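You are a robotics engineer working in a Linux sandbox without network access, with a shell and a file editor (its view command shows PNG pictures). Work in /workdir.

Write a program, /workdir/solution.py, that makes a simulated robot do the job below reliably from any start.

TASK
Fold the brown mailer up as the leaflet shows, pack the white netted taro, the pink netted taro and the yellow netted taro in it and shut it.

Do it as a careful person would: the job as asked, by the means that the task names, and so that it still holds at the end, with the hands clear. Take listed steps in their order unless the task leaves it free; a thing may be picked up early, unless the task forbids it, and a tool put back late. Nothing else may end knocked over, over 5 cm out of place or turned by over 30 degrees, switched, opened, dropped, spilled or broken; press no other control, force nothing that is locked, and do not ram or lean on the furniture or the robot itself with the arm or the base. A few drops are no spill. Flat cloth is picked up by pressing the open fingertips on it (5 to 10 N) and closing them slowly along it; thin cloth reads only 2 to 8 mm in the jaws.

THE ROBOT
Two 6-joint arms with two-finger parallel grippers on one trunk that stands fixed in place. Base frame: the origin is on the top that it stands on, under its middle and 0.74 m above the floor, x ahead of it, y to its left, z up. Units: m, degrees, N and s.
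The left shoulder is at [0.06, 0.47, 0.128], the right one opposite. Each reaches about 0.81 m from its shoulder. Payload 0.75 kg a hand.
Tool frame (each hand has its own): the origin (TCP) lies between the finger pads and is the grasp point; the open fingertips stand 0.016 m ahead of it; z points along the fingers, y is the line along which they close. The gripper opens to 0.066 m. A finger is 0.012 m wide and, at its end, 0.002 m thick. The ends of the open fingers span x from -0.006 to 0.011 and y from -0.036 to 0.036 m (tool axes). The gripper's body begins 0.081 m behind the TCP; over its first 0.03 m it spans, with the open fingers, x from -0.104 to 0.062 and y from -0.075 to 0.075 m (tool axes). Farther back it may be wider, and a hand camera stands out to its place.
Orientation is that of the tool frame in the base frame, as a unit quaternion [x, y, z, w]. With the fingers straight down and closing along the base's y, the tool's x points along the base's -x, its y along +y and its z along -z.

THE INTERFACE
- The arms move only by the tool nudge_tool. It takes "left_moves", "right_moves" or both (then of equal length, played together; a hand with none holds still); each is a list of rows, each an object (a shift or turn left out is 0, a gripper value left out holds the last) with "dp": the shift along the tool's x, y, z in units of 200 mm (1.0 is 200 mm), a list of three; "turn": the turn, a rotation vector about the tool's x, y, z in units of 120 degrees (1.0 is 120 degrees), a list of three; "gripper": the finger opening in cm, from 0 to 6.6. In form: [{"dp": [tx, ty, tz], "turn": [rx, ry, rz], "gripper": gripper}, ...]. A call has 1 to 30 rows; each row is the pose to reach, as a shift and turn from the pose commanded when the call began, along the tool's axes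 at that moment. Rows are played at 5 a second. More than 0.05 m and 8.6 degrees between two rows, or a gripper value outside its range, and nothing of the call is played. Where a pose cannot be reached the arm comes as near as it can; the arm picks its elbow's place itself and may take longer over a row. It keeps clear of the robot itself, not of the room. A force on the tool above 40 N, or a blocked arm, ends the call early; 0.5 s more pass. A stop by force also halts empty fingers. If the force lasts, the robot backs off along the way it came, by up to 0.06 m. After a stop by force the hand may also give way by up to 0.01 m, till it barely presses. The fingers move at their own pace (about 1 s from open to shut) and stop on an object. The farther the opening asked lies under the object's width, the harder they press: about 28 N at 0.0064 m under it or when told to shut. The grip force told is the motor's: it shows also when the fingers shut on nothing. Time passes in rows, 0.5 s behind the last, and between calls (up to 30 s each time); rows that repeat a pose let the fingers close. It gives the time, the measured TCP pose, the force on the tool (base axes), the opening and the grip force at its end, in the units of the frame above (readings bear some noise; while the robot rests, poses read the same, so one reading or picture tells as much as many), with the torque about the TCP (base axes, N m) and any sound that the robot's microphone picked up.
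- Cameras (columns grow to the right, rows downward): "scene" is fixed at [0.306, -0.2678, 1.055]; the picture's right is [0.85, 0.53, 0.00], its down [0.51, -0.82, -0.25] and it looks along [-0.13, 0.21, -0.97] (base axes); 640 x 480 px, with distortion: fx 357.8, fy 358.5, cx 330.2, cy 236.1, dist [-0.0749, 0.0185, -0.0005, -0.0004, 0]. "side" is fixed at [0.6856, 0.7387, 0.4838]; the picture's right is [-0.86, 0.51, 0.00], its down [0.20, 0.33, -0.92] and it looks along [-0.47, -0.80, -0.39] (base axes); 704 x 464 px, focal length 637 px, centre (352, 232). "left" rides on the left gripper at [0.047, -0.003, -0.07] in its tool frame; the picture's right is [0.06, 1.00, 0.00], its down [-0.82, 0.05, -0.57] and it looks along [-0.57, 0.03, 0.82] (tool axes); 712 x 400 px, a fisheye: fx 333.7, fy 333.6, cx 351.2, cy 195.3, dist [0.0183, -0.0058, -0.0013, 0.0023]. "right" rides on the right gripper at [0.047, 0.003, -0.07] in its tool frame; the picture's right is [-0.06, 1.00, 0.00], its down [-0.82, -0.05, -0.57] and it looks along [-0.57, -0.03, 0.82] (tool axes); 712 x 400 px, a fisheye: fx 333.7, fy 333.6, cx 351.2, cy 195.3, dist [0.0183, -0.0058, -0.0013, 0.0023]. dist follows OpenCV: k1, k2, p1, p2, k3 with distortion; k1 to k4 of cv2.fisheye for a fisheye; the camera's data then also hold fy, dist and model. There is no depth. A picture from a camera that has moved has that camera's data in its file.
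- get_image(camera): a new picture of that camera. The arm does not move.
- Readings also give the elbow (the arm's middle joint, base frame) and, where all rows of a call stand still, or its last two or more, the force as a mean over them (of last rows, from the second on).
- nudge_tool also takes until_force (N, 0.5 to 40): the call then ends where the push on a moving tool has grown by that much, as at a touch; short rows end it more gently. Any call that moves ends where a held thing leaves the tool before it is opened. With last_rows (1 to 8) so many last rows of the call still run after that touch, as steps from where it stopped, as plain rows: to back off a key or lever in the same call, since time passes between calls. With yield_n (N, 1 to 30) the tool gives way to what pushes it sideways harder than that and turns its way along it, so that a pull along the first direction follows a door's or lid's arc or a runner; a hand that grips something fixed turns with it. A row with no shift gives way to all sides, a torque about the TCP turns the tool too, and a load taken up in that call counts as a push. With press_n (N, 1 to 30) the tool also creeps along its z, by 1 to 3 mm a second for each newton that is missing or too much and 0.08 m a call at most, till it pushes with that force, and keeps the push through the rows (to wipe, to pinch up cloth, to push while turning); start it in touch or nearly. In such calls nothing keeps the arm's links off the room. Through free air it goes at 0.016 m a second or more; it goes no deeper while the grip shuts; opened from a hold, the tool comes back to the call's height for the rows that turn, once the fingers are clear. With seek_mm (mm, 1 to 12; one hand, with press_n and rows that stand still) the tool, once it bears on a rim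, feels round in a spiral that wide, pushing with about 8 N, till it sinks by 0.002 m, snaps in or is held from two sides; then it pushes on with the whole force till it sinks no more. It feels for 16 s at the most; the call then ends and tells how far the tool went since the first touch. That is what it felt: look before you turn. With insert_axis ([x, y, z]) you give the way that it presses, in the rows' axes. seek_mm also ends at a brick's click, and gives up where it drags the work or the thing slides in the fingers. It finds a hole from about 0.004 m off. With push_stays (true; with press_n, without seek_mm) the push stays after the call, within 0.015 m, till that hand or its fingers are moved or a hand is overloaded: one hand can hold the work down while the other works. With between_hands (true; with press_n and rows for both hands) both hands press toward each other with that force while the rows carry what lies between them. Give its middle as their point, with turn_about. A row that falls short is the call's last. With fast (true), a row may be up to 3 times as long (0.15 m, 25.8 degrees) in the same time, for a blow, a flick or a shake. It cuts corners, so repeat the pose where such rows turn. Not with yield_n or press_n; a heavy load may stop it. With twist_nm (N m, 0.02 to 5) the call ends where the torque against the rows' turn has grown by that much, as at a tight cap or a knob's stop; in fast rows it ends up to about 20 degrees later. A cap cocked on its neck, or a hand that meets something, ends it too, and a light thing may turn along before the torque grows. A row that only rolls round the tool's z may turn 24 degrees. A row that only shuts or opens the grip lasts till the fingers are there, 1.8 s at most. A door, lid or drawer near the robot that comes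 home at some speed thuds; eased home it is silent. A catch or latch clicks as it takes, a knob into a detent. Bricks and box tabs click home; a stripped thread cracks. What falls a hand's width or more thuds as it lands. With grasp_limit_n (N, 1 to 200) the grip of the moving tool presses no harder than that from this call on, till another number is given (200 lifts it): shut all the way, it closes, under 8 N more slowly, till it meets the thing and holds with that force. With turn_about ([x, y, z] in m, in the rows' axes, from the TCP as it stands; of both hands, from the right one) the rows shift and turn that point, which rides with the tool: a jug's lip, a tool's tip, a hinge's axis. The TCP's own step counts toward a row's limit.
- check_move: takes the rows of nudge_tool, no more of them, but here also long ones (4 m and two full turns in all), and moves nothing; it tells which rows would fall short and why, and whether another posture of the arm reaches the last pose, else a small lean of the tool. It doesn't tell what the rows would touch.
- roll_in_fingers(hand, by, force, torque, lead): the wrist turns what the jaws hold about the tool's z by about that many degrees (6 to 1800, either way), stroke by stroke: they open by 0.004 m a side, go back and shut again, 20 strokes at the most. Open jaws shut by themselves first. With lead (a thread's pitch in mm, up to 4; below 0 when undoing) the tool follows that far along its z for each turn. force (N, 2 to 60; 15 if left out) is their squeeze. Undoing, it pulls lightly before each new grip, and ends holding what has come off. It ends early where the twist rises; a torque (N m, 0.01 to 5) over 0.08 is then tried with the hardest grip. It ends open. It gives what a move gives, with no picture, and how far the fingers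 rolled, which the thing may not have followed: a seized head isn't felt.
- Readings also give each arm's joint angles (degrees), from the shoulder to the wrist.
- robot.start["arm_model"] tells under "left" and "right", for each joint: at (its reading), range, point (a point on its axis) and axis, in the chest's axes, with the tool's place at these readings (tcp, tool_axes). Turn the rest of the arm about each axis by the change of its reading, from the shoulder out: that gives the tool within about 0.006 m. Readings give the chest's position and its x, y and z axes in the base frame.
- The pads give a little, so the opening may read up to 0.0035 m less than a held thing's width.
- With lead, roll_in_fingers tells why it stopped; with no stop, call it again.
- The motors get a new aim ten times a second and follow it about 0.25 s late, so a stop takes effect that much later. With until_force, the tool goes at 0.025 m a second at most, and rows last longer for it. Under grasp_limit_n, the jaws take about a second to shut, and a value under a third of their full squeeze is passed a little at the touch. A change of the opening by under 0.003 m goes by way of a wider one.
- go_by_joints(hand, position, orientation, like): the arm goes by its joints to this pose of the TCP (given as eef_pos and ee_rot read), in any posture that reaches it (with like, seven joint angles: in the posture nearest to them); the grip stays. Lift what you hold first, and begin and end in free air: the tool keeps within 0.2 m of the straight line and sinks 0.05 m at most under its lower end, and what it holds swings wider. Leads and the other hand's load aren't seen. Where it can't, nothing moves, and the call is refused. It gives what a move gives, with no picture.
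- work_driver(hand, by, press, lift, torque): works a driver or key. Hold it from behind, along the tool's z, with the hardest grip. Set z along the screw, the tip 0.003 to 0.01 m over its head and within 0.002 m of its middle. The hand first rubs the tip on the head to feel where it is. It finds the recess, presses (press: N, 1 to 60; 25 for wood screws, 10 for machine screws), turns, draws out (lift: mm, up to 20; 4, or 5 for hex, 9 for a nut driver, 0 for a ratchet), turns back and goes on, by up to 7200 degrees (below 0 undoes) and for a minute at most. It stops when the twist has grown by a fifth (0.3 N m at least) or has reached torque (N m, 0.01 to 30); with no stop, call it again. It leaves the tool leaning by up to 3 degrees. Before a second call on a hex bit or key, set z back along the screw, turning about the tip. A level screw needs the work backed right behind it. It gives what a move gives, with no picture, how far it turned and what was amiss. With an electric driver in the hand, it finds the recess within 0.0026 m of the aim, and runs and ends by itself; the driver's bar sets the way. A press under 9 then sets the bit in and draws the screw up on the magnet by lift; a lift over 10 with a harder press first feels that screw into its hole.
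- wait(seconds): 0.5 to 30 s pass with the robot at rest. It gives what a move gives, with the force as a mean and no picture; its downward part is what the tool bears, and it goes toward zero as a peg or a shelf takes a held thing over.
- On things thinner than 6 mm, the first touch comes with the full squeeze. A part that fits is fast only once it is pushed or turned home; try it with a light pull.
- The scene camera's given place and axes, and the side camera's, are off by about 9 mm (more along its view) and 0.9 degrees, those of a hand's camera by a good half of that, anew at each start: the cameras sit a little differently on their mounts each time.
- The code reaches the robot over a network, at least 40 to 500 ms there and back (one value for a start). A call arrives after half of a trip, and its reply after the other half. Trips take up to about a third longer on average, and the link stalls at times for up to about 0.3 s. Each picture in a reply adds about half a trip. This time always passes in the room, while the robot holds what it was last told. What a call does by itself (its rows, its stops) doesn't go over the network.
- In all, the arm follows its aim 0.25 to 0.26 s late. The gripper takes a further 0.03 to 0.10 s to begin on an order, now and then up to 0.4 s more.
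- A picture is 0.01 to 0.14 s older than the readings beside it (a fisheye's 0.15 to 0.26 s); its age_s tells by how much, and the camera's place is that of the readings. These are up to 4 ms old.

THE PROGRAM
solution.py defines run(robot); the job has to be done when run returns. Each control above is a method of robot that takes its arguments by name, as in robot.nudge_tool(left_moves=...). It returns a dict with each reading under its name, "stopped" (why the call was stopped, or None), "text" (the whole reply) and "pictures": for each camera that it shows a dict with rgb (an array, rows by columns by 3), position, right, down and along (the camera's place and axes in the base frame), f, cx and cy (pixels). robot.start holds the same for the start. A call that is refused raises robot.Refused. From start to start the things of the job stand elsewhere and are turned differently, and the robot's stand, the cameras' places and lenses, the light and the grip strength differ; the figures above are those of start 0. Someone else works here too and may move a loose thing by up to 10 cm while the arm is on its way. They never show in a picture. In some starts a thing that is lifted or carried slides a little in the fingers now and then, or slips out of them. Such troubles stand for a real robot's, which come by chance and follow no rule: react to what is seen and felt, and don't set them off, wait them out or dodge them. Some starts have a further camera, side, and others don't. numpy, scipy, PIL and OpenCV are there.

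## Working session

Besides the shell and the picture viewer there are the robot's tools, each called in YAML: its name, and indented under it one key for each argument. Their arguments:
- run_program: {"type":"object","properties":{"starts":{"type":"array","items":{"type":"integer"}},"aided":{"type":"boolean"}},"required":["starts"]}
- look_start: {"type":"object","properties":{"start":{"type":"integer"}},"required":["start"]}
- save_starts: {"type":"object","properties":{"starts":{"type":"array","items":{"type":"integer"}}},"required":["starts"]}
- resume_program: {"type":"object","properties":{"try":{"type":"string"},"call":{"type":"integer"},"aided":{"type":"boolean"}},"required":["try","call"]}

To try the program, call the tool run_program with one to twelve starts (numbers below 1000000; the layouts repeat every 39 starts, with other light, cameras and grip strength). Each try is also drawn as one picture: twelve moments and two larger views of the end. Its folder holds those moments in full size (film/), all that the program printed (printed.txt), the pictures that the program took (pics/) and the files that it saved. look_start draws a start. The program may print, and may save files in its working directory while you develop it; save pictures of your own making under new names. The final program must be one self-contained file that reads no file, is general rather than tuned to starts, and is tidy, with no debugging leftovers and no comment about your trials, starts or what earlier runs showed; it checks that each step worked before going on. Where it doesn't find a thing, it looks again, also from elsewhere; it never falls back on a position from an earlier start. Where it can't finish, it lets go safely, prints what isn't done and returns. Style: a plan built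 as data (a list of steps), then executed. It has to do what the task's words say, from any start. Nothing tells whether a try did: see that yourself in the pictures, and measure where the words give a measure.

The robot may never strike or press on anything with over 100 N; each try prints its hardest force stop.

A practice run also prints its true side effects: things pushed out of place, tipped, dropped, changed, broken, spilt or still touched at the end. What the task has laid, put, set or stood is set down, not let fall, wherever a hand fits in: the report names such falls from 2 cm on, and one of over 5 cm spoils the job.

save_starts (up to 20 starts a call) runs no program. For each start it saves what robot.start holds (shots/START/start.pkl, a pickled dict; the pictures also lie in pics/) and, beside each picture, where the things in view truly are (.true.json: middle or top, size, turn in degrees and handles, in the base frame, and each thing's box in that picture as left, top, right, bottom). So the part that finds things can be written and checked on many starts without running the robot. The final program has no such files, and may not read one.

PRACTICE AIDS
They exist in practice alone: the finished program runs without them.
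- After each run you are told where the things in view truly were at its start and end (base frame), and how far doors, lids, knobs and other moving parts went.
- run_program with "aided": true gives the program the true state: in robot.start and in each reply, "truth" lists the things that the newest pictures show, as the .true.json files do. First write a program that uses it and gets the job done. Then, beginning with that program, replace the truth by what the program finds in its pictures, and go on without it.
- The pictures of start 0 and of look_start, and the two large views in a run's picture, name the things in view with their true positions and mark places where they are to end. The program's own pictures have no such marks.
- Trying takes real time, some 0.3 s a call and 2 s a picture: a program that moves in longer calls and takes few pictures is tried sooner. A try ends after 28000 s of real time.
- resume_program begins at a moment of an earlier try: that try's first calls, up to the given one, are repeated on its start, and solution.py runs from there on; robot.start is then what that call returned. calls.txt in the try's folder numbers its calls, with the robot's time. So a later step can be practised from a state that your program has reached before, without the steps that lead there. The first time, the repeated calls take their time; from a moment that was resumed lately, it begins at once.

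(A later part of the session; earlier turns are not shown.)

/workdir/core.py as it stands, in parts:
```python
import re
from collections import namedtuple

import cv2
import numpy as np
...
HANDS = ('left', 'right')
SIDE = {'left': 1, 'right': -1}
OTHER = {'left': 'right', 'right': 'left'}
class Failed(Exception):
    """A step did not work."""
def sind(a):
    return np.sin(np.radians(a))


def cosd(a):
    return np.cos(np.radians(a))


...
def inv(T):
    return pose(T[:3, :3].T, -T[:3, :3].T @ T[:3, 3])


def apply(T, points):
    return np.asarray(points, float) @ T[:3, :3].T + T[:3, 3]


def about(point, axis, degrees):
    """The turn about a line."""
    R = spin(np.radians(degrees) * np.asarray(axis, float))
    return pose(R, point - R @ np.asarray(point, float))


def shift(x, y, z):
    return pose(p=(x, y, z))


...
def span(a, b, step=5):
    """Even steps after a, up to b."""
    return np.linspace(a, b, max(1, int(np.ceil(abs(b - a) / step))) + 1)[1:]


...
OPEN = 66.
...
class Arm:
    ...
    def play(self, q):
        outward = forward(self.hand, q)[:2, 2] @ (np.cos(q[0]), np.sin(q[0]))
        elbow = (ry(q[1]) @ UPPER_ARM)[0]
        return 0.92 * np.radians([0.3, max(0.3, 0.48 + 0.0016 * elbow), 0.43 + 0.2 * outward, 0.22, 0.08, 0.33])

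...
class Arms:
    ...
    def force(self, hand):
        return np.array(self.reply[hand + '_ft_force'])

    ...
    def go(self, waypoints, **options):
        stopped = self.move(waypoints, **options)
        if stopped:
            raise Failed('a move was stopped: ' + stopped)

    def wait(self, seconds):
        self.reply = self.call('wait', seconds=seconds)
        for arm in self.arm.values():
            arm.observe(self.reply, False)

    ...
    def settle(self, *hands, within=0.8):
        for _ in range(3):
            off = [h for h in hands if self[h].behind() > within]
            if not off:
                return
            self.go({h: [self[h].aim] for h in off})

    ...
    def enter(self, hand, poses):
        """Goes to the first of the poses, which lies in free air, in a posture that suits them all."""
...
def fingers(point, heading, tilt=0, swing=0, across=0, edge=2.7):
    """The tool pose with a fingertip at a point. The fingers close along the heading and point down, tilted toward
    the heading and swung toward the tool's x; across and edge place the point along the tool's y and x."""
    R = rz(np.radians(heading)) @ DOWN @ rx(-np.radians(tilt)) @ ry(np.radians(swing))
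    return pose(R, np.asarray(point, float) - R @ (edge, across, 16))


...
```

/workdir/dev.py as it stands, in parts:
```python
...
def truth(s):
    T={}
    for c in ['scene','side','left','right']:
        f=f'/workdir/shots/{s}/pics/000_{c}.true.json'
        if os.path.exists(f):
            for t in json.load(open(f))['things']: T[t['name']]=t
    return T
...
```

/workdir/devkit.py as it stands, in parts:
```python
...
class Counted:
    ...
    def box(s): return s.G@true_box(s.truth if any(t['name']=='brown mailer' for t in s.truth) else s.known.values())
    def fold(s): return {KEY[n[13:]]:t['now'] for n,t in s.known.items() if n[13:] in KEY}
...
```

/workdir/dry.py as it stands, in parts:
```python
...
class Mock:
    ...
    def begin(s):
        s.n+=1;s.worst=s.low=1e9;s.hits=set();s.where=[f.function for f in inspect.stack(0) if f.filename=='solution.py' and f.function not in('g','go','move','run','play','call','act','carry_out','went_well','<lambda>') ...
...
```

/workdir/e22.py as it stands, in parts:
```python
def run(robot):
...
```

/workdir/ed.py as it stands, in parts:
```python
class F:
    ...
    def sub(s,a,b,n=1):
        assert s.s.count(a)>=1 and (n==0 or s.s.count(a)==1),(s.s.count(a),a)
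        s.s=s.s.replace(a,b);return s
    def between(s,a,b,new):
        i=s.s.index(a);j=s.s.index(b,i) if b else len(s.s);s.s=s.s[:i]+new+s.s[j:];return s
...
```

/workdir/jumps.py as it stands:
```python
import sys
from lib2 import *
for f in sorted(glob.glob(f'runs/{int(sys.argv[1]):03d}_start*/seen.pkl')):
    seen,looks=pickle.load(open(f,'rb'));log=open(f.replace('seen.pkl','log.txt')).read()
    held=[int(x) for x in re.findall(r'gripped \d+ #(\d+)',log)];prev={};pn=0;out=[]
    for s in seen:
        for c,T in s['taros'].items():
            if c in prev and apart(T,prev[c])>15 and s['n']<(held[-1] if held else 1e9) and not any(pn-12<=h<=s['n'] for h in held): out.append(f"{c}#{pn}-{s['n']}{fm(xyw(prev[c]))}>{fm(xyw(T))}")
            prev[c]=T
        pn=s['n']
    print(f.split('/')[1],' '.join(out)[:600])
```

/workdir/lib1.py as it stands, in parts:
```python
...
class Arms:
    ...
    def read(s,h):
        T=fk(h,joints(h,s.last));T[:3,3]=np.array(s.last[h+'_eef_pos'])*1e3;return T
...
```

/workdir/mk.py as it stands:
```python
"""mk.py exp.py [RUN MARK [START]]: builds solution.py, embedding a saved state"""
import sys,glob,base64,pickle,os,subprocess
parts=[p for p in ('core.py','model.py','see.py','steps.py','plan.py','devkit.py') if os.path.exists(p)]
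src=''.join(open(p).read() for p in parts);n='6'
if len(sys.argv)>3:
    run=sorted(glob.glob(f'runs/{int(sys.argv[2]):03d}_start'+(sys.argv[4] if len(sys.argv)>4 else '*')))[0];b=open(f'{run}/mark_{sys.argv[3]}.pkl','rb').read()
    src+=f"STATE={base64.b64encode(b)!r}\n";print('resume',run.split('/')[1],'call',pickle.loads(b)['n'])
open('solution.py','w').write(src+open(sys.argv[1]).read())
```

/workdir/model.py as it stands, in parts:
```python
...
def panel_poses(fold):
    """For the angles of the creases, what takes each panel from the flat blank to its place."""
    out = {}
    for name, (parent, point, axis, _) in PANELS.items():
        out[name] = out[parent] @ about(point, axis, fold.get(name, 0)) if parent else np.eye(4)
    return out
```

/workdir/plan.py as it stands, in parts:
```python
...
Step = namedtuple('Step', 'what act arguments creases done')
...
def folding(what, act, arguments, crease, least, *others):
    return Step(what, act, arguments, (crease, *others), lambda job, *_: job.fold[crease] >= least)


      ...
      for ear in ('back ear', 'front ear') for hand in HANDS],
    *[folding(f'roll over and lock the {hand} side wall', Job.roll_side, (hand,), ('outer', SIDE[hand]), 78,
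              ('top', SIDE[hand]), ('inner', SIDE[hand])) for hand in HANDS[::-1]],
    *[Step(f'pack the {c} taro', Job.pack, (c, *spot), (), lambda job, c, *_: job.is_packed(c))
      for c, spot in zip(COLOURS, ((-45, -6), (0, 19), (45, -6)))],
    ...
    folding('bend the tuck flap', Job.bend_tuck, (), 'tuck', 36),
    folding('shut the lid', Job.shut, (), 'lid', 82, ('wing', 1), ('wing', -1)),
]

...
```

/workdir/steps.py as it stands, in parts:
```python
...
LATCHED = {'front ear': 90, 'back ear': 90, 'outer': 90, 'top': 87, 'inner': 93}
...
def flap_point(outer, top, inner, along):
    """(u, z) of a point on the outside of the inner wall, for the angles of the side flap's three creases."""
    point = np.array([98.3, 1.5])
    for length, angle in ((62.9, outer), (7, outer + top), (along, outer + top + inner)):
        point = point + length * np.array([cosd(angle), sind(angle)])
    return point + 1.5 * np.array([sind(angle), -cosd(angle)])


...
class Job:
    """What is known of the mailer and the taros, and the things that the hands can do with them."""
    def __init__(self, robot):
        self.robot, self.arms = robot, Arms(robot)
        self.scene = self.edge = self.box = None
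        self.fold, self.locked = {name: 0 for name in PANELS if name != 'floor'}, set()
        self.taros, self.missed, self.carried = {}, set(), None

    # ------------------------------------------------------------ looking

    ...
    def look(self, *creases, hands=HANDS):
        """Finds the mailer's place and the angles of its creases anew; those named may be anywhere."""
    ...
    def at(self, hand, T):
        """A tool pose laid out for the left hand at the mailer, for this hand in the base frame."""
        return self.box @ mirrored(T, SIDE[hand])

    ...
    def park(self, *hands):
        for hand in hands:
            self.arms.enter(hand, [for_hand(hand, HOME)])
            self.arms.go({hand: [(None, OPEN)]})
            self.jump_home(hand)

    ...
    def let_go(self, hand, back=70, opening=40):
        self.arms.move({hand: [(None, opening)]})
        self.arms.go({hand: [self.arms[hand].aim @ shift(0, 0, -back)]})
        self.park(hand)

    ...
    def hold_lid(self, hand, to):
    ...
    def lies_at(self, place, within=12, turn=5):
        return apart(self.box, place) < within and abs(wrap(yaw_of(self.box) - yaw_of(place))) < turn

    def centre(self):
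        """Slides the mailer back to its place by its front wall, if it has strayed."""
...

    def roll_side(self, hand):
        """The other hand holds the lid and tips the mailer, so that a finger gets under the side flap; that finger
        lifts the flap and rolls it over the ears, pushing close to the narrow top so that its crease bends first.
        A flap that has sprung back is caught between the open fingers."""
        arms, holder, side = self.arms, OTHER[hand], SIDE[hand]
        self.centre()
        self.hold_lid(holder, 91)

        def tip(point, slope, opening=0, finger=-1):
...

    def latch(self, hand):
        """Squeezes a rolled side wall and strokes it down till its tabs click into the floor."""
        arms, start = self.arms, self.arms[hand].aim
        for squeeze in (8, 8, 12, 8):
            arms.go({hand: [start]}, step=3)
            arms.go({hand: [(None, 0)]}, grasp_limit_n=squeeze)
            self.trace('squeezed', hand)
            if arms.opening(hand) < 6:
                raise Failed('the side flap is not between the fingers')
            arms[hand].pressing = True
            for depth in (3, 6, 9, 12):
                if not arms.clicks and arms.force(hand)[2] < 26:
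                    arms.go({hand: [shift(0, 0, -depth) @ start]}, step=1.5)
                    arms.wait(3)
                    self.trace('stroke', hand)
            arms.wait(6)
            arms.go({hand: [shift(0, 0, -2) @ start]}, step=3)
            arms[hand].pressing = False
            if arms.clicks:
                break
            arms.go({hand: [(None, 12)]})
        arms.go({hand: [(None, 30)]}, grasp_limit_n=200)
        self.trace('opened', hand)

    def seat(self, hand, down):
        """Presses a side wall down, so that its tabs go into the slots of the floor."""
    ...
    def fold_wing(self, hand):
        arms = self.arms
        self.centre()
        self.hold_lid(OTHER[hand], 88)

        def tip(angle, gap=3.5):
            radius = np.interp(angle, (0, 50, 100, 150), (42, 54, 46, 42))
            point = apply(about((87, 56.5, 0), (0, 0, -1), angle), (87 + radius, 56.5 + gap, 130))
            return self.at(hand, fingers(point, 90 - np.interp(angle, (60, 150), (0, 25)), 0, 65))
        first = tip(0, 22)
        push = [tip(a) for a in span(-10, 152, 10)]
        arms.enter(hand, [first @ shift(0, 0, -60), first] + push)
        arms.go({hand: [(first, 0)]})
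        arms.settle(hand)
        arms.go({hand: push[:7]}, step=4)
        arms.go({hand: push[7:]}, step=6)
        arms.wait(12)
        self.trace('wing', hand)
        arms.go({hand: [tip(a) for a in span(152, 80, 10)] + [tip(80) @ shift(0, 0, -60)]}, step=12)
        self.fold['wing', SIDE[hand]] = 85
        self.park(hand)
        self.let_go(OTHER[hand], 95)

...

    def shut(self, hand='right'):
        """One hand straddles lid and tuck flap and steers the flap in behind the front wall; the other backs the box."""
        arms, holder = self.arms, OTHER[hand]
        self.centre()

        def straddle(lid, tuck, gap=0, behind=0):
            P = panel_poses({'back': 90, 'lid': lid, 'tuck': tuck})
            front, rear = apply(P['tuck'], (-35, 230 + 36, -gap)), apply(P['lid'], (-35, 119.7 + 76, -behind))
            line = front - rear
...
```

```bash
cd /workdir && python - <<'E'
import glob,re
for f in sorted(glob.glob('runs/051*/log.txt')):
    t=open(f).read()
    for k in (16,17):
        if f'== {k+1}' not in t: continue
        b=t.split(f'== {k}')[1].split(f'== {k+1}')[0]
        o=[]
        for l in b.splitlines():
            m=re.match(r'\[(top|dwelt|rolled|squeezed|stroke|seat|opened)',l)
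            if m: o.append(m[1][:3]+':'+','.join(re.findall(r'\b[ti][+-]=(\d+)',l) and [a+b for a,b in re.findall(r'\b([ti])[+-]=(\d+)',l)]))
            elif 'click' in l: o.append('*'*l.count('click'))
            elif 'EXC' in l: o.append('EXC')
        print(f[9:-8],k,' '.join(o))
E
```

```text
start0 16 top:i17,t91 dwe:i58,t96 rol:i91,t78 ** squ:i98,t82 ope: sea:i89,t90
start0 17 top:t96,i8 dwe:i55 rol:t81,i87 ** squ:i98 ope: sea:t92,i88
start10 16 top:t71,i34 dwe:t80,i76 rol:t71,i108 squ: str: str:t74 str:i105 str: squ: str: str: str:t77 str: squ: str: str: str: str:t79,i101 ** ope: sea:
start10 17 top:t97,i16 dwe:i60 rol:t77,i94 ** squ:t82,i99 ope: sea:t92,i88
start11 16 top:t98,i12 dwe:i54 rol:t69,i109 squ: str:t80,i101 ** str: ope: sea:t90,i90
start11 17 top:t97,i8 dwe:i55 rol:t70,i103 ** squ:t82,i98 ope: sea:t94,i86
start12 16 top:i12,t100 dwe:i57 rol:i102,t72 squ:i106 str:i109 str:t69 str: str: ** squ:i99,t81 ope: sea:i88,t92
start12 17 top:t98,i11 dwe:i56 rol:t72,i102 squ:i105 str: str:i109 str: str: squ: str: str: str: str:t76,i105 ** squ:t80,i101 ope: sea:t92,i89
start2 16 top:i26,t91 dwe:i60,t95 rol:i94,t76 EXC **
start2 17 top:i8,t95 dwe:i57,t98 rol:i86,t82 EXC
start21 16 top:i12,t98 dwe:i57 rol:i93,t77 ** squ:i99,t82 ope: sea:i88,t92
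start21 17 top:t98,i8 dwe:i53 rol:t80,i88 squ:t71,i110 str: str:t74,i106 str:t79,i102 ** str: ope: sea:t93,i87
start29 16 top:t91,i9 dwe:t96,i55 rol:t70,i110 squ: str: str: str:t79,i101 ** str: ope: sea:t87,i94
start29 17 top:i8,t96 dwe:i56 rol:i108,t70 squ: str:i104,t76 ** str:i100,t80 ope: sea:i88,t92
start30 16 top:i18,t98 dwe:i58 rol:i83,t84 squ:i102,t72 str: str:i106 str: str: ** squ:i100,t80 ope: sea:i86,t94
start30 17 top:t98,i8 dwe:i53 rol:t86,i80 squ:t83,i84 str: str:t81,i88 str:t78,i92 str: squ:t69,i109 str: str: str:t72 str:i106 ** squ:t80,i101 ope: sea:t91,i90
start4 16 top:i15,t96 dwe:i53 rol:i93,t76 ** squ:i99,t81 ope: sea:i87,t94
start4 17 top:t97,i8 dwe:i54 rol:t75,i96 ** squ:t82 ope: sea:t94,i87
start8 16 top:t99,i14 dwe:i62 rol:t79,i91 squ:t71,i110 str: str: str:t78,i103 ** str:t80,i100 ope: sea:t92,i88
start8 17 top:t96,i8 dwe:i58 rol:t78,i91 squ:t74,i97 str: str:i100 str:t71 str:i103 squ:t79 str: str: ** str: ope:i99 sea:t94,i86
start9 16 top:i17,t98 dwe:i58 rol:i109,t69 squ:i105,t76 str: str: str:i102,t78 ** str: ope:i99 sea:i91,t90
start9 17 top:t98,i8 dwe:i61 rol:t70,i106 squ:i108 str:t80,i100 ** str: ope: sea:t88,i93
```

```bash
cd /workdir && cp steps.py steps_v5.py && cp plan.py plan_v5.py && cat ed.py && python - <<'E'
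from ed import F
with F('steps.py') as f:
    f.sub("""        self.taros, self.missed, self.carried = {}, set(), None
""","""        self.taros, self.missed, self.carried = {}, set(), None
        self.clicked, self.seated = set(), []
""")
    f.between("    def roll_side(self, hand):","    def latch(self, hand):",'''    def side_tip(self, hand, point, slope, opening=0, finger=-1):
        """Pose and opening with the inner (-1) or outer (+1) fingertip at a point (u, z)."""
        return self.at(hand, fingers((point[0], -15, point[1]), 0, slope - 90, 10, finger * opening / 2)), opening

    def rolling(self, hand, total):
        """Pose and opening at an upright side flap whose two upper creases are bent by so much in all."""
        top = np.interp(total, (20, 105, 150, 175), (14, 90, 88, 72))
        point = flap_point(90, top, total - top, np.interp(total, (108, 150), (18, 54)))
        slope = np.interp(total, (20, 60, 100, 150), (50, 46, 58, 90))
        return self.side_tip(hand, point, slope, min(OPEN, (np.interp(total, (130, 170), (104, 101.5)) - point[0]) / sind(slope)))

    def roll_side(self, hand):
        """The other hand holds the lid and tips the mailer, so that a finger gets under the side flap; that finger
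        lifts the flap and rolls it over the ears, pushing close to the narrow top so that its crease bends first.
        A flap that has sprung back is caught between the open fingers."""
        arms, holder, side = self.arms, OTHER[hand], SIDE[hand]
        tip, roll = partial(self.side_tip, hand), partial(self.rolling, hand)
        self.centre()
        self.hold_lid(holder, 91)
        if self.fold['top', side] + self.fold['inner', side] < 55:
            way = [tip((255, 90), 40), tip((255, 20), 40), tip((208, 20), 40)]
            rise = [tip(flap_point(a, 10, 10, np.interp(a, (25, 80), (38, 18))), np.interp(a, (20, 60), (40, 50)))
                    for a in span(5, 90, 5)] + [roll(a) for a in span(20, 100, 8)]
            tipped = 9
        else:
            way = [tip((210, 90), 30, OPEN, 1), tip((200, 22), 30, OPEN, 1), tip((150, 22), 30, OPEN, 1)]
            rise = [tip((99.8 + 55 * cosd(a), 1.5 + 55 * sind(a)), np.interp(a, (45, 90), (30, 50)), OPEN, 1) for a in span(30, 90)]
            tipped = 0
        over, down, home = [roll(108)], [roll(a) for a in span(108, 156, 6)], [roll(a) for a in span(156, 180, 8)]
        arms.enter(hand, [T for T, _ in way + rise + over + down + home])
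        held = arms[holder].aim
        arms.go({holder: [self.box @ about((-98 * side, 0, 0), (0, -side, 0), tipped) @ inv(self.box) @ held]}, turn=2)
        arms.go({hand: way[:2]})
        arms.settle(hand)
        arms.go({hand: way[2:]}, step=8)
        self.trace('under', hand)
        arms.go({holder: [held], hand: rise[:1]}, turn=2, step=8)
        arms.go({hand: rise[1:] + over}, step=8)
        arms.settle(hand, within=2)
        arms.wait(8)
        self.trace('top', hand)
        arms.go({hand: down}, step=8)
        arms.wait(4)
        self.trace('dwelt', hand)
        arms.clicks = 0
        arms.go({hand: home}, step=8)
        self.trace('rolled', hand)
        self.finish_side(hand)

    def lock_side(self, hand):
        """Comes down astride a side wall that stands, but whose tabs have not been heard to click."""
        self.centre()
        self.hold_lid(OTHER[hand], 91)
        astride, _ = self.rolling(hand, 180)
        self.arms.enter(hand, [shift(0, 0, 110) @ astride, astride])
        self.arms.go({hand: [(shift(0, 0, 70) @ astride, 36)]})
        self.arms.settle(hand)
        self.arms.clicks = 0
        self.arms.go({hand: [astride]}, step=10)
        self.finish_side(hand)

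    def finish_side(self, hand):
        arms, side = self.arms, SIDE[hand]
        self.latch(hand)
        clear = shift(0, 0, 110 - arms[hand].aim[2, 3]) @ arms[hand].aim
        arms.go({hand: [clear, shift(0, 70 * side, 10) @ clear]}, step=15)
        self.fold.update({(name, side): angle for name, angle in LATCHED.items()})
        self.seat(hand, 56)
        if not arms.clicks:
            self.seat(hand, 53)
        self.seated.append(hand)
        if arms.clicks:
            self.clicked.add(hand)
        self.park(hand)
        self.let_go(OTHER[hand], 95)

    def is_locked(self, hand):
        """A click may go unheard, so a wall that stands after it has been pressed home twice counts as locked too."""
        return self.fold['outer', SIDE[hand]] >= 78 and (hand in self.clicked or self.seated.count(hand) > 1)

''')
    f.sub("for squeeze in (8, 8, 12, 8):","for squeeze in (8, 8, 12, 8, 12, 8):")
    f.sub("""            radius = np.interp(angle, (0, 50, 100, 150), (42, 54, 46, 42))""","""            radius = np.interp(angle, (0, 50, 100, 150), (42, 54, 46, 42))""")
    f.sub("span(-10, 152, 10)]","span(-10, 161, 10)]")
    f.sub("span(152, 80, 10)]","span(161, 80, 10)]")
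    f.sub("self.fold['wing', SIDE[hand]] = 85","self.fold['wing', SIDE[hand]] = 89")
    s=open('steps.py').read()
E
python - <<'E'
s=open('/workdir/steps.py').read()
i=s.index("    def shut(self, hand='right'):")
s=s[:i]+'''    def on_lid(self, hand, lid, tilt, opening=OPEN):
        """Pose and opening with the rear fingertip on the lid, for an angle of the lid."""
        point = apply(panel_poses({'back': 90, 'lid': lid})['lid'], (-35, 119.7 + 80, 0))
        return self.at(hand, fingers(point, -90, tilt, -15, -opening / 2)), opening

    def shut(self, hand='right'):
        """One hand straddles lid and tuck flap and steers the flap in behind the front wall; the other backs the box."""
        arms, holder = self.arms, OTHER[hand]
        start = (self.fold['lid'], self.fold['tuck']) if self.fold['lid'] > 8 else (0, 50)
        if start[0] == 0:
            self.centre()

        def straddle(lid, tuck, gap=0, behind=0):
            P = panel_poses({'back': 90, 'lid': lid, 'tuck': tuck})
            front, rear = apply(P['tuck'], (-35, 230 + 36, -gap)), apply(P['lid'], (-35, 119.7 + 76, -behind))
            line = front - rear
            tilt = np.degrees(np.arctan2(line[2], -line[1]))
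            opening = min(OPEN, np.linalg.norm(line))
            return self.at(hand, fingers(front, -90, tilt, -15, opening / 2)), opening
        lower = [a for a in ((10, 65, 0, 22), (20, 75, 0, 15), (30, 82, 0, 7)) if a[0] > start[0] + 4]
        way = [straddle(*a) for a in ((*start, 8, 26), *lower, (40, 88))]
        bend = [straddle(*a) for a in ((42, 100), (44, 110), (46, 116), (54, 116), (61, 115), (66, 113), (71, 111))]
        down = [self.on_lid(hand, *a) for a in ((74, -30, 45), (77, -18, 50), (82, -2), (87, 6))]
        above = way[0][0] @ shift(0, 0, -50)
        arms.enter(hand, [shift(0, 170 * SIDE[hand], 20) @ above, above] + [T for T, _ in way + bend + down + [self.on_lid(hand, 96, 8)]])
        arms.go({hand: [above, (None, way[0][1]), way[0]]})
        arms.settle(hand)
        arms.go({hand: way[1:]}, step=5, turn=3)
        self.fold.update(lid=37, tuck=84)
        self.trace('over', hand)
        place = self.box
        self.look(hands=[holder])
        if not self.lies_at(place, 10):
            raise Failed('the mailer slides instead of its lid bending')
        self.box = place
        stop = self.at(holder, fingers((42, 61, 40), 115, 0, 50, -2))
        away = [shift(-12, 0, 0) @ stop, shift(-12, 0, 0) @ stop @ shift(0, 0, -150)]
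        arms.enter(holder, away[::-1] + [stop])
        arms.go({holder: [(away[0], 0)]})
        arms.go({holder: [stop]}, step=4)
        arms.settle(holder)
        self.trace('backed', holder)
        for stage in bend + down:
            arms.go({hand: [stage]}, step=5, turn=3)
            arms.settle(hand, within=1.5)
            if arms.force(hand)[2] > 18:
                raise Failed('the lid does not go down')
        self.trace('down', hand)
        self.hold_lid_down(hand)
        arms.go({holder: away})
        self.park(*HANDS)

    def press_lid(self, hand='right'):
        """Presses home a lid whose tuck flap is already inside."""
        touch, _ = self.on_lid(hand, self.fold['lid'] - 4, 6)
        self.arms.enter(hand, [shift(0, 0, 70) @ touch, touch, self.on_lid(hand, 96, 8)[0]])
        self.arms.go({hand: [touch]})
        self.arms.settle(hand)
        self.hold_lid_down(hand)
        self.park(hand)

    def hold_lid_down(self, hand):
        arms = self.arms
        arms[hand].pressing = True
        arms.go({hand: [self.on_lid(hand, 96, 8)]}, step=3)
        arms.wait(15)
        self.trace('pressed', hand)
        self.fold.update(lid=90, tuck=90)
        arms[hand].pressing = False
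        arms.go({hand: [shift(0, 0, 70) @ arms[hand].aim]}, step=10)
'''
open('/workdir/steps.py','w').write(s)
E
python - <<'E'
import os;os.chdir('/workdir')
from ed import F
with F('core.py') as f: f.sub("from collections import namedtuple\n","from collections import namedtuple\nfrom functools import partial\n")
with F('plan.py') as f:
    f.between("    *[folding(f'roll over and lock","    *[Step(f'pack the","""    *[step for hand in HANDS[::-1] for step in (
        folding(f'roll over the {hand} side wall', Job.roll_side, (hand,), ('outer', SIDE[hand]), 78,
                ('top', SIDE[hand]), ('inner', SIDE[hand])),
        Step(f'lock the {hand} side wall', Job.lock_side, (hand,), (('outer', SIDE[hand]),), Job.is_locked))],
""")
    f.sub("""    folding('shut the lid', Job.shut, (), 'lid', 82, ('wing', 1), ('wing', -1)),
""","""    folding('tuck the lid in', Job.shut, (), 'lid', 70, 'tuck', ('wing', 1), ('wing', -1)),
    folding('press the lid shut', Job.press_lid, (), 'lid', 82),
""")
E
cat plan.py | sed -n 12,36p; cat see.py | sed -n 1,175p; cat dry.py
```

```text
class F:
    def __init__(s,p): s.p=p;s.s=open(p).read()
    def sub(s,a,b,n=1):
        assert s.s.count(a)>=1 and (n==0 or s.s.count(a)==1),(s.s.count(a),a)
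        s.s=s.s.replace(a,b);return s
    def between(s,a,b,new):
        i=s.s.index(a);j=s.s.index(b,i) if b else len(s.s);s.s=s.s[:i]+new+s.s[j:];return s
    def __enter__(s): return s
    def __exit__(s,e,*a):
        if e is None: open(s.p,'w').write(s.s)


PLAN = [
    Step('find the flat mailer', Job.survey, (), (), lambda job: job.box is not None),
    *[Step(f'find the {c} taro', Job.find, (c,), (), lambda job, c: c in job.taros) for c in COLOURS],
    *[Step(f'move the {c} taro out of the way', Job.put_aside, (c,), (), Job.is_clear) for c in COLOURS],
    Step("slide the mailer to the table's edge", Job.drag, (), (), Job.overhangs),
    folding('fold up the front wall', Job.raise_front, (), 'front', 50),
    folding('make the front wall stay upright', Job.set_front, (), 'front', 84),
    folding('fold up the back wall', Job.raise_back, (), 'back', 45, ('back ear', 1)),
    folding('make the back wall stay upright', Job.set_back, (), 'back', 80),
    *[folding(f'fold in the {hand} {ear}', Job.fold_ear, (hand, ear), (ear, SIDE[hand]), 68)
      for ear in ('back ear', 'front ear') for hand in HANDS],
    *[step for hand in HANDS[::-1] for step in (
        folding(f'roll over the {hand} side wall', Job.roll_side, (hand,), ('outer', SIDE[hand]), 78,
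                ('top', SIDE[hand]), ('inner', SIDE[hand])),
        Step(f'lock the {hand} side wall', Job.lock_side, (hand,), (('outer', SIDE[hand]),), Job.is_locked))],
    *[Step(f'pack the {c} taro', Job.pack, (c, *spot), (), lambda job, c, *_: job.is_packed(c))
      for c, spot in zip(COLOURS, ((-45, -6), (0, 19), (45, -6)))],
    *[folding(f'fold in the {hand} wing of the lid', Job.fold_wing, (hand,), ('wing', SIDE[hand]), 68) for hand in HANDS[::-1]],
    folding('bend the tuck flap', Job.bend_tuck, (), 'tuck', 36),
    folding('tuck the lid in', Job.shut, (), 'lid', 70, 'tuck', ('wing', 1), ('wing', -1)),
    folding('press the lid shut', Job.press_lid, (), 'lid', 82),
]



# ---------------------------------------------------------------- pictures

def camera_pose(picture):
    R = np.array([picture['right'], picture['down'], picture['along']]).T
    return pose(Rotation.from_matrix(R).as_matrix(), np.array(picture['position']) * 1e3)


def sample(image, px, outside=0, order=1):
    return ndimage.map_coordinates(image, [px[..., 1], px[..., 0]], order=order, cval=outside)


class View:
    """A picture, the pose T of its camera and how far that may be off (mm, degrees).
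    Its brown is zero for all that is grey; dark marks the arms; card is 1 on card, -1 off it and 0 where dark."""

    def __init__(self, picture, T, doubt=(0.7, 0.15)):
        self.lens, self.T, self.doubt = picture, T, doubt
        self.rgb = cv2.GaussianBlur(picture['rgb'].astype(np.float32), (0, 0), 0.7) + 1
        red, green, blue = self.rgb.transpose(2, 0, 1)
        grey = (np.abs(red / blue - 1.05) < 0.3) & (green < 1.15 * red) & (green > np.percentile(green, 55)) & (red < 250)
        white = np.median(self.rgb[grey], 0) if grey.sum() > 500 else np.full(3, 150, np.float32)
        self.rgb /= white
        self.brown = self.rgb[..., 0] - self.rgb[..., 2]
        dark = (self.rgb.max(2) < 0.55) & (np.ptp(self.rgb, axis=2) < 0.07)
        self.dark = cv2.morphologyEx(dark.astype(np.uint8), cv2.MORPH_OPEN, np.ones((5, 5), np.uint8))
        self.card = (np.clip((self.brown / self.rgb[..., 0] - 0.22) / 0.06, -1, 1) * (1 - self.dark)).astype(np.float32)

    def project(self, points):
        x, y, z = np.moveaxis(apply(inv(self.T), points), -1, 0)
        k = self.lens.get('dist', [0] * 5)
        if self.lens.get('model') == 'fisheye':
            r = np.hypot(x, y) + 1e-9
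            t = np.arctan2(r, z)
            t2 = np.minimum(t * t, 1.7)
            scale = t * (1 + t2 * (k[0] + t2 * (k[1] + t2 * (k[2] + t2 * k[3])))) / r
            a, b = x * scale, y * scale
        else:
            a, b = x / np.maximum(z, 1), y / np.maximum(z, 1)
            r2 = np.minimum(a * a + b * b, 2)
            scale = 1 + r2 * (k[0] + r2 * (k[1] + r2 * k[4]))
            a, b = (a * scale + 2 * k[2] * a * b + k[3] * (r2 + 2 * a * a),
                    b * scale + 2 * k[3] * a * b + k[2] * (r2 + 2 * b * b))
        return np.stack([self.lens['cx'] + self.lens['f'] * a,
                         self.lens['cy'] + self.lens.get('fy', self.lens['f']) * b], -1)

    def from_above(self, image, xs, ys, z=0, outside=0):
        """An image of this view, resampled on a level grid (rows along x)."""
        x, y = np.meshgrid(xs, ys, indexing='ij')
        return sample(image, self.project(np.stack([x, y, np.full(x.shape, z)], -1)), outside)

    def edges(self, px, normal, reach, image=None):
        """How far along the normals the card ends, in pixels, and where such an end is seen."""
        image = self.brown if image is None else image
        k = np.arange(-reach - 3, reach + 3.1, 0.5)
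        lines = px[:, None] + k[:, None] * normal[:, None]
        v, rows_ = sample(image, lines, np.nan), np.arange(len(px))
        drop = np.nan_to_num(v[:, 4:-8] - v[:, 8:-4])
        before, peak, after = drop[:, :-2], drop[:, 1:-1], drop[:, 2:]
        ends = (v[:, 13:-1] < 0.5 * v[:, 1:-13]) & (peak > 0.06) & (peak >= before) & (peak >= after)
        where = k[7:-7] + 0.25 * (before - after) / np.minimum(before - 2 * peak + after, -1e-6) * ends
        j = np.argmax(peak * ends * np.exp(-0.5 * (where / reach) ** 2), 1)
        return where[rows_, j], ends[rows_, j]


def outline_samples(step=5):
    owner, points, tangents = [], [], []
    for i, (_, _, _, outline) in enumerate(PANELS.values()):
        for a, b in zip(np.array(outline, float), np.roll(outline, -1, 0)):
            n = int(np.ceil(np.linalg.norm(b - a) / step))
            owner += [i] * n
            points += [(*(a + (b - a) * k / n), 0) for k in range(n)]
            tangents += [(*(b - a) / n, 0)] * n
    return np.array(owner), np.array(points), np.array(tangents)


OWNER, POINTS, TANGENTS = outline_samples()


def carried_by(crease):
    """Which of the outline samples turn with a crease."""
    def hangs(name):
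        return name is not None and (name == crease or hangs(PANELS[name][0]))
    return np.array([hangs(name) for name in PANELS])[OWNER]


def placed(box, fold):
    """The poses that carry the outline samples, and the samples' places on the card's two faces."""
    M = box @ np.array(list(panel_poses(fold).values()))[OWNER]
    return M, np.array([np.einsum('nij,nj->ni', M[:, :3, :3], POINTS + (0, 0, z)) + M[:, :3, 3] for z in (0, 3)])


def covered(view, faces):
    """The mailer's mask in a view, and the pixels of its outline samples."""
    mask, corners = np.zeros(view.brown.shape, np.uint8), view.project(faces)
    for face in np.round(corners.clip(-3000, 3000) * 16).astype(np.int32):
        for i in range(len(PANELS)):
            cv2.fillPoly(mask, [face[OWNER == i]], 1, shift=4)
    return mask, corners


def search(views, box, fold, creases):
    """Roughly, the place and the angles of the named creases at which the mailer covers most card and least else.
    What the views do not tell stays as it is expected."""
    weights = [(np.linalg.norm((view.T - box)[:3, 3]) / view.lens['f']) ** 1.5 for view in views]
    expected = np.r_[0, 0, 0, [fold.get(name, 0) for name in creases]]
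    choices = [((0, 1), np.mgrid[-180:181:36, -180:181:36].reshape(2, -1).T), (0, range(-150, 151, 6)), (1, range(-150, 151, 6)),
               (2, range(-45, 46, 3)), *((3 + i, range(-20, 121, 7)) for i in range(len(creases)))]

    def unpack(x):
        return box @ flat(*x[:3]), {**fold, **dict(zip(creases, x[3:]))}

    def merit(x):
        faces = placed(*unpack(x))[1]
        return (sum(w * view.card[covered(view, faces)[0] > 0].sum() for w, view in zip(weights, views))
                - 30 * np.sqrt(np.abs(x - expected)).sum())
    x, best = expected.astype(float), merit(expected)
    for _ in range(6):
        before = best
        for i, values in choices:
            for value in (*values, expected[[i]][0]):
                trial = x.copy()
                trial[[i]] = value
                best, x = max((best, x), (merit(trial), trial), key=lambda b: b[0])
        if best < before + 50:
            break
    return unpack(x)


def silhouette(view, box, fold):
    """The mailer's mask in a view, and samples of its rim: their numbers, places, pixels and outward normals."""
    M, faces = placed(box, fold)
    mask, corners = covered(view, faces)
    half = np.einsum('nij,nj->ni', M[:, :3, :3], TANGENTS) / 2
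    px = view.project(faces + half)
    along = px[1] - corners[1]
    length = np.linalg.norm(along, axis=1) + 1e-9
    number = np.tile(np.arange(len(OWNER)), 2)
    normal = np.concatenate([along[:, ::-1] * (s, -s) / length[:, None] for s in (1, -1)])
    face = ((px[1] - px[0])[number] * normal).sum(1) > 0
    px, place = px[face.astype(int), number], (faces + half)[face.astype(int), number]
    rim = (length[number] > 0.25) & (sample(mask, px + 1.7 * normal, 1, 0) == 0) & (sample(mask, px + 4 * normal, 1, 0) == 0)
    rim &= sample(view.dark, px - 3 * normal, 1, 0) == 0
    return mask, number[rim], place[rim], px[rim], normal[rim]


def fit(views, box, fold, slack, reaches=(16, 10, 6, 4, 3)):
    """Lays the mailer's silhouette on the views; slack tells how far 'place', 'yaw' and creases may be off. Returns
    box, fold, the share of the rim that was seen where it belongs, and the covariance of box, creases and cameras."""
    fold, creases = dict(fold), [name for name in slack if name in PANELS]
    carried = [carried_by(name) for name in creases]
    spread = np.r_[[slack.get('place', 1e-3)] * 2, slack.get('yaw', 1e-3), [slack[name] for name in creases],
                   np.repeat([view.doubt for view in views], 3)]
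    total, degree = np.zeros(len(spread)), np.pi / 180
    for reach in np.repeat(reaches, 2):
        poses, J, miss, found = panel_poses(fold), [], [], []
        for k, view in enumerate(views):
            _, number, place, px, normal = silhouette(view, box, fold)
            pull = np.stack([((view.project(place + 0.1 * e) - px) * normal).sum(1) / 0.1 for e in np.eye(3)], 1)
            rows_ = np.zeros((len(px), len(spread)))
            rows_[:, :2], rows_[:, 2] = pull[:, :2], np.cross(place - box[:3, 3], pull)[:, 2] * degree
            for i, name in enumerate(creases):
                T, (_, point, axis, _) = box @ poses[name], PANELS[name]
                rows_[:, 3 + i] = np.cross(place - apply(T, point), pull) @ T[:3, :3] @ axis * degree * carried[i][number]
            first = 3 + len(creases) + 6 * k
            rows_[:, first:first + 6] = -np.c_[pull, np.cross(place - view.T[:3, 3], pull) * degree]
            offset, seen = view.edges(px, normal, reach)
            J, miss, found = J + [rows_], miss + [offset], found + [seen]
        J, miss, found = np.concatenate(J), np.concatenate(miss), np.concatenate(found)
        scale, step = max(0.7, reach / 4), np.zeros(len(spread))
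        for _ in range(4):
            weight = 0.4 * found / (scale**2 + (miss - J @ step) ** 2)
            covariance = np.linalg.inv(J.T @ (J * weight[:, None]) + np.diag(spread**-2.))
            step = covariance @ (J.T @ (weight * miss) - total / spread**2)
"""dry run of solution.py on a kinematic mock: catches joint limits, table and hand-hand clearance"""
import base64,sys,pickle,numpy as np,io,contextlib,os,cv2,inspect
from dev import truth,start
import lib1 as L
def grid(x,y,z,d=9): return np.stack(np.meshgrid(*[np.linspace(a,b,int((b-a)/d)+2) for a,b in (x,y,z)]),-1).reshape(-1,3)
PARTS=(((-104,-61),(-21,21),(-125,-85)),((-61,-25),(-21,21),(-115,-90)),((-14,18),(-75,75),(-112,-81)),((35,62),(-16,16),(-90,-66)),((-25,25),(-30,30),(-260,-112)))
BODY=np.vstack([grid(*p) for p in PARTS]);COARSE=np.vstack([grid(*p,30) for p in PARTS])
def fing(g): return np.array([(x,s*(g/2+t),z) for s in(-1,1) for z in np.linspace(16,-80,13) for k in[(16-z)/70] for x in(-2.3-11*min(k,1),7.7+20*min(k,1)) for t in(0,2+22*k)])
LOW=[]
class Mock:
    class Refused(Exception): pass
    def __init__(s,n,rep=None):
        s.start=dict(rep or start(n));s.start['truth']=list(truth(n).values());s.last=dict(s.start);s.n=0
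        s.q={h:L.joints(h,s.start) for h in L.HANDS};s.g={h:s.start[h+'_opening']*1e3 for h in L.HANDS};s.t=s.start['clock']
        s.T={h:L.fk(h,s.q[h]) for h in L.HANDS}
        for h in L.HANDS: s.T[h][:3,3]=np.array(s.start[h+'_eef_pos'])*1e3
    def rep(s):
        r=dict(s.last);r['stopped']=None;r['clock']=round(s.t,1);r['text']=''
        for h in L.HANDS:
            q=s.q[h].copy()
            if h=='left': q[[0,3,5]]*=-1
            q[2]+=np.pi/2;q=np.degrees(q);r[h+'_joint angles']=[q[0],q[1],0,*q[2:]];r[h+'_eef_pos']=list(s.T[h][:3,3]/1e3);r[h+'_opening']=max(s.g[h],2,getattr(s,'lim',0))/1e3
        return r
    def begin(s):
        s.n+=1;s.worst=s.low=1e9;s.hits=set();s.where=[f.function for f in inspect.stack(0) if f.filename=='solution.py' and f.function not in('g','go','move','run','play','call','act','carry_out','went_well','<lambda>')][::-1];s.free='enter' in s.where or 'jump' in s.where
    def check(s,M):
        J=G['Job'].last;T={h:G['corrected'](h,s.q[h],J.arms[h].error) for h in L.HANDS}
        C={h:L.app(T[h],np.vstack([COARSE,fing(s.g[h])[::3]])) for h in L.HANDS}
        s.worst=min(s.worst,np.sqrt(((C['left'][:,None]-C['right'][None])**2).sum(-1).min()))
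        for h in M:
            s.low=min(s.low,C[h][:len(COARSE),2].min())
            if s.where[0] not in('pack','put_aside','fold_wing','shut'): LOW.append(C[h][C[h][:,2]<48])
            if J.box is None: continue
            D=L.app(T[h],np.vstack([BODY,fing(s.g[h])]) if s.free else BODY)
            for name,P in G['panel_poses'](J.fold).items():
                P=L.app(L.inv(J.box@P),D);o=np.array(G['PANELS'][name][3],np.float32);e=12*s.free;m=(np.abs(P[:,2]-1.5)<6+e)&(P[:,0]>o[:,0].min()-e)&(P[:,0]<o[:,0].max()+e)&(P[:,1]>o[:,1].min()-e)&(P[:,1]<o[:,1].max()+e)
                if any(cv2.pointPolygonTest(o,(float(p[0]),float(p[1])),True)>=-e for p in P[m]): s.hits.add((h,name))
    def end(s,M):
        if s.worst<18 or s.low<10 or s.hits: print(f'!! {s.n}','>'.join(s.where),f'apart {s.worst:.0f} low {s.low:.0f}',s.hits or '',file=sys.stderr)
        if V: print(s.n,'>'.join(s.where),{h:np.round(np.degrees(s.q[h])).astype(int).tolist() for h in M},round(s.worst),round(s.low),file=sys.stderr)
        return s.rep()
    def nudge_tool(s,left_moves=None,right_moves=None,**kw):
        s.begin();M={h:m for h,m in(('left',left_moves),('right',right_moves)) if m};T0=dict(s.T)
        if 'grasp_limit_n' in kw: s.lim={8:9,12:9,15:40}.get(kw['grasp_limit_n'],0)
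        for i in range(len(next(iter(M.values())))):
            for h,m in M.items():
                r=m[i];T=T0[h]@L.pose(L.spin(np.radians(np.array(r.get('turn',[0,0,0]))*120)),np.array(r.get('dp',[0,0,0]))*200)
                D=L.inv(s.T[h])@T
                if np.linalg.norm(D[:3,3])>50 or np.degrees(np.linalg.norm(L.rotvec(D[:3,:3])))>8.6: print('!! row too long',s.n,i,h,file=sys.stderr)
                s.T[h]=T;q=L.ik(h,T,s.q[h])
                if np.abs(q-s.q[h]).max()>0.5: print('!! joint jump',s.n,i,h,np.round(np.degrees(q)),file=sys.stderr)
                s.q[h]=q;s.g[h]=r.get('gripper',s.g[h]/10)*10
            s.check(M);s.t+=.2
        s.t+=.6;r=s.end(M);r['text']='heard: click' if 'latch' in s.where else '';return r
    def go_by_joints(s,hand,position,orientation,like):
        s.begin();s.T[hand]=L.pose(L.Rotation.from_quat(orientation).as_matrix(),np.array(position)*1e3);a=s.q[hand];b=L.ik(hand,s.T[hand],L.joints(hand,{hand+'_joint angles':like}))
        if np.abs(a-b).max()>.1 and 'survey' not in s.where[0]: print('jump',s.n,'>'.join(s.where),hand,np.round(np.degrees(a)),np.round(np.degrees(b)),file=sys.stderr)
        for k in np.linspace(0,1,2+int(np.abs(a-b).max()*10)): s.q[hand]=a+(b-a)*k;s.check([hand])
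        s.t+=3;return s.end([hand])
    def check_move(s,**k): s.n+=1;return dict(s.rep(),text='every row is in reach')
    def wait(s,seconds): s.n+=1;s.t+=seconds;return s.rep()
    def get_image(s,camera): s.n+=1;return s.rep()
V='-v' in sys.argv
if __name__=='__main__':
    n=int(sys.argv[1]) if len(sys.argv)>1 and sys.argv[1].isdigit() else 6
    src=open('/workdir/solution.py').read();os.makedirs('/tmp/dry',exist_ok=True);os.chdir('/tmp/dry')
    G={};exec(compile(src,'solution.py','exec'),G);G['DRY']=True
    S=pickle.loads(base64.b64decode(G['STATE'])) if 'STATE' in G else None
    m=Mock(n,S and S['reply'])
    if S:
        m.n=S['n']
        for h in L.HANDS: m.q[h]=S['arm'][h]['sent'];m.T[h]=L.fk(h,m.q[h]);S['arm'][h]['read']=m.q[h];S['arm'][h]['sag']=np.zeros(6)
        G['STATE']=base64.b64encode(pickle.dumps(S))
    G['Arm'].play=lambda s,q:np.zeros(6)
    with contextlib.redirect_stdout(io.StringIO() if '-p' not in sys.argv else sys.stdout): G['run'](m)
    print('dry ok',m.n,'calls',round(m.t),'s')
    if '-l' in sys.argv:
        P=np.vstack(LOW)
        for y in range(-440,440,40):
            k=(P[:,1]>=y)&(P[:,1]<y+40)
            if k.any(): print(y,P[k,0].min().round(),P[k,0].max().round(),end='; ')
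```

```bash
cd /workdir && python jumps.py 051 2>&1 | tail -5; python - <<'E'
from dev import truth
for n in (13,14,15): print(n,truth(n)['brown mailer']['centre'])
c={n:truth(n)['brown mailer']['centre'][:2] for n in range(39)}
open('/workdir/e23.py','w').write(f'''def run(robot):
    c=[t['centre'] for t in robot.start['truth'] if t['name']=='brown mailer'][0];near=lambda x,y: abs(c[0]-x)+abs(c[1]-y)<.003
    tried=set()
    if near(*{c[13]}):
        latch=Job.latch
        def once(J,hand):
            if hand not in tried: tried.add(hand);raise Failed('forced')
            latch(J,hand)
        Job.latch=once
    trace=Job.trace
    def tr(J,tag,*h):
        trace(J,tag,*h)
        if J.fold['tuck']>70 and not tried and (near(*{c[14]}) and tag=='over' or near(*{c[15]}) and tag=='down'): tried.add(1);raise Failed('forced')
    Job.trace=tr
    play(begin(robot))
''')
E
python mk.py e23.py && for n in 6 13 14 15; do OMP_NUM_THREADS=1 timeout 280 python dry.py $n 2>&1 | grep -v '^jump' | tail -12 | cut -c1-170; done
```

```text
051_start0 
051_start12 
051_start29 
051_start3 
051_start8 
13 [0.301, 0.025, 0.002]
14 [0.189, 0.074, 0.002]
15 [0.215, 0.012, 0.002]
!! 32 raise_front>send apart 463 low -40 
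!! 33 raise_front>send apart 464 low -37 
!! 34 raise_front>grip_card>send apart 466 low -28 
!! 35 raise_front>send apart 435 low -18 
!! 52 set_front>overfold>send apart 297 low 7 {('right', 'back')}
!! 353 shut>send apart 208 low 177 {('right', 'tuck')}
!! 366 shut>send apart 73 low 134 {('right', 'tuck')}
!! 367 shut>send apart 59 low 136 {('right', 'tuck')}
!! 368 shut>hold_lid_down>send apart 53 low 123 {('right', 'lid'), ('right', 'tuck')}
dry ok 377 calls 858 s
!! 64 raise_front>grip_card>send apart 466 low -28 
!! 65 raise_front>send apart 435 low -18 
!! 82 set_front>overfold>send apart 297 low 7 {('right', 'back')}
EXC Failed('forced') ['roll_side:1280', 'finish_side:1296', 'once:1639']
!! 225 recover>park>enter>send apart 309 low 223 {('left', 'tuck')}
EXC Failed('forced') ['roll_side:1280', 'finish_side:1296', 'once:1639']
!! 297 recover>park>enter>send apart 309 low 223 {('right', 'tuck')}
!! 447 shut>send apart 208 low 177 {('right', 'tuck')}
!! 460 shut>send apart 73 low 134 {('right', 'tuck')}
!! 461 shut>send apart 59 low 136 {('right', 'tuck')}
!! 462 shut>hold_lid_down>send apart 53 low 123 {('right', 'lid'), ('right', 'tuck')}
dry ok 471 calls 1034 s
!! 47 raise_front>send apart 463 low -40 
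!! 48 raise_front>send apart 464 low -37 
!! 49 raise_front>grip_card>send apart 466 low -28 
!! 50 raise_front>send apart 435 low -18 
!! 67 set_front>overfold>send apart 297 low 7 {('right', 'back')}
!! 368 shut>send apart 208 low 177 {('right', 'tuck')}
EXC Failed('forced') ['shut:1425', 'tr:1645']
!! 392 shut>send apart 73 low 134 {('right', 'tuck')}
!! 393 shut>send apart 59 low 136 {('right', 'tuck')}
!! 394 shut>hold_lid_down>send apart 53 low 123 {('right', 'tuck'), ('right', 'lid')}
dry ok 403 calls 904 s
!! 50 raise_front>send apart 435 low -18 
!! 67 set_front>overfold>send apart 297 low 7 {('right', 'back')}
!! 368 shut>send apart 208 low 177 {('right', 'tuck')}
!! 381 shut>send apart 73 low 134 {('right', 'tuck')}
!! 382 shut>send apart 59 low 136 {('right', 'tuck')}
EXC Failed('forced') ['shut:1443', 'tr:1645']
!! 391 recover>send apart 228 low 136 {('right', 'tuck')}
!! 396 recover>park>enter>send apart 257 low 198 {('right', 'lid'), ('right', ('wing', -1)), ('right', 'tuck')}
!! 414 shut>send apart 73 low 134 {('right', 'tuck')}
!! 415 shut>send apart 59 low 136 {('right', 'tuck')}
!! 416 shut>hold_lid_down>send apart 53 low 123 {('right', 'lid'), ('right', 'tuck')}
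dry ok 425 calls 937 s
```

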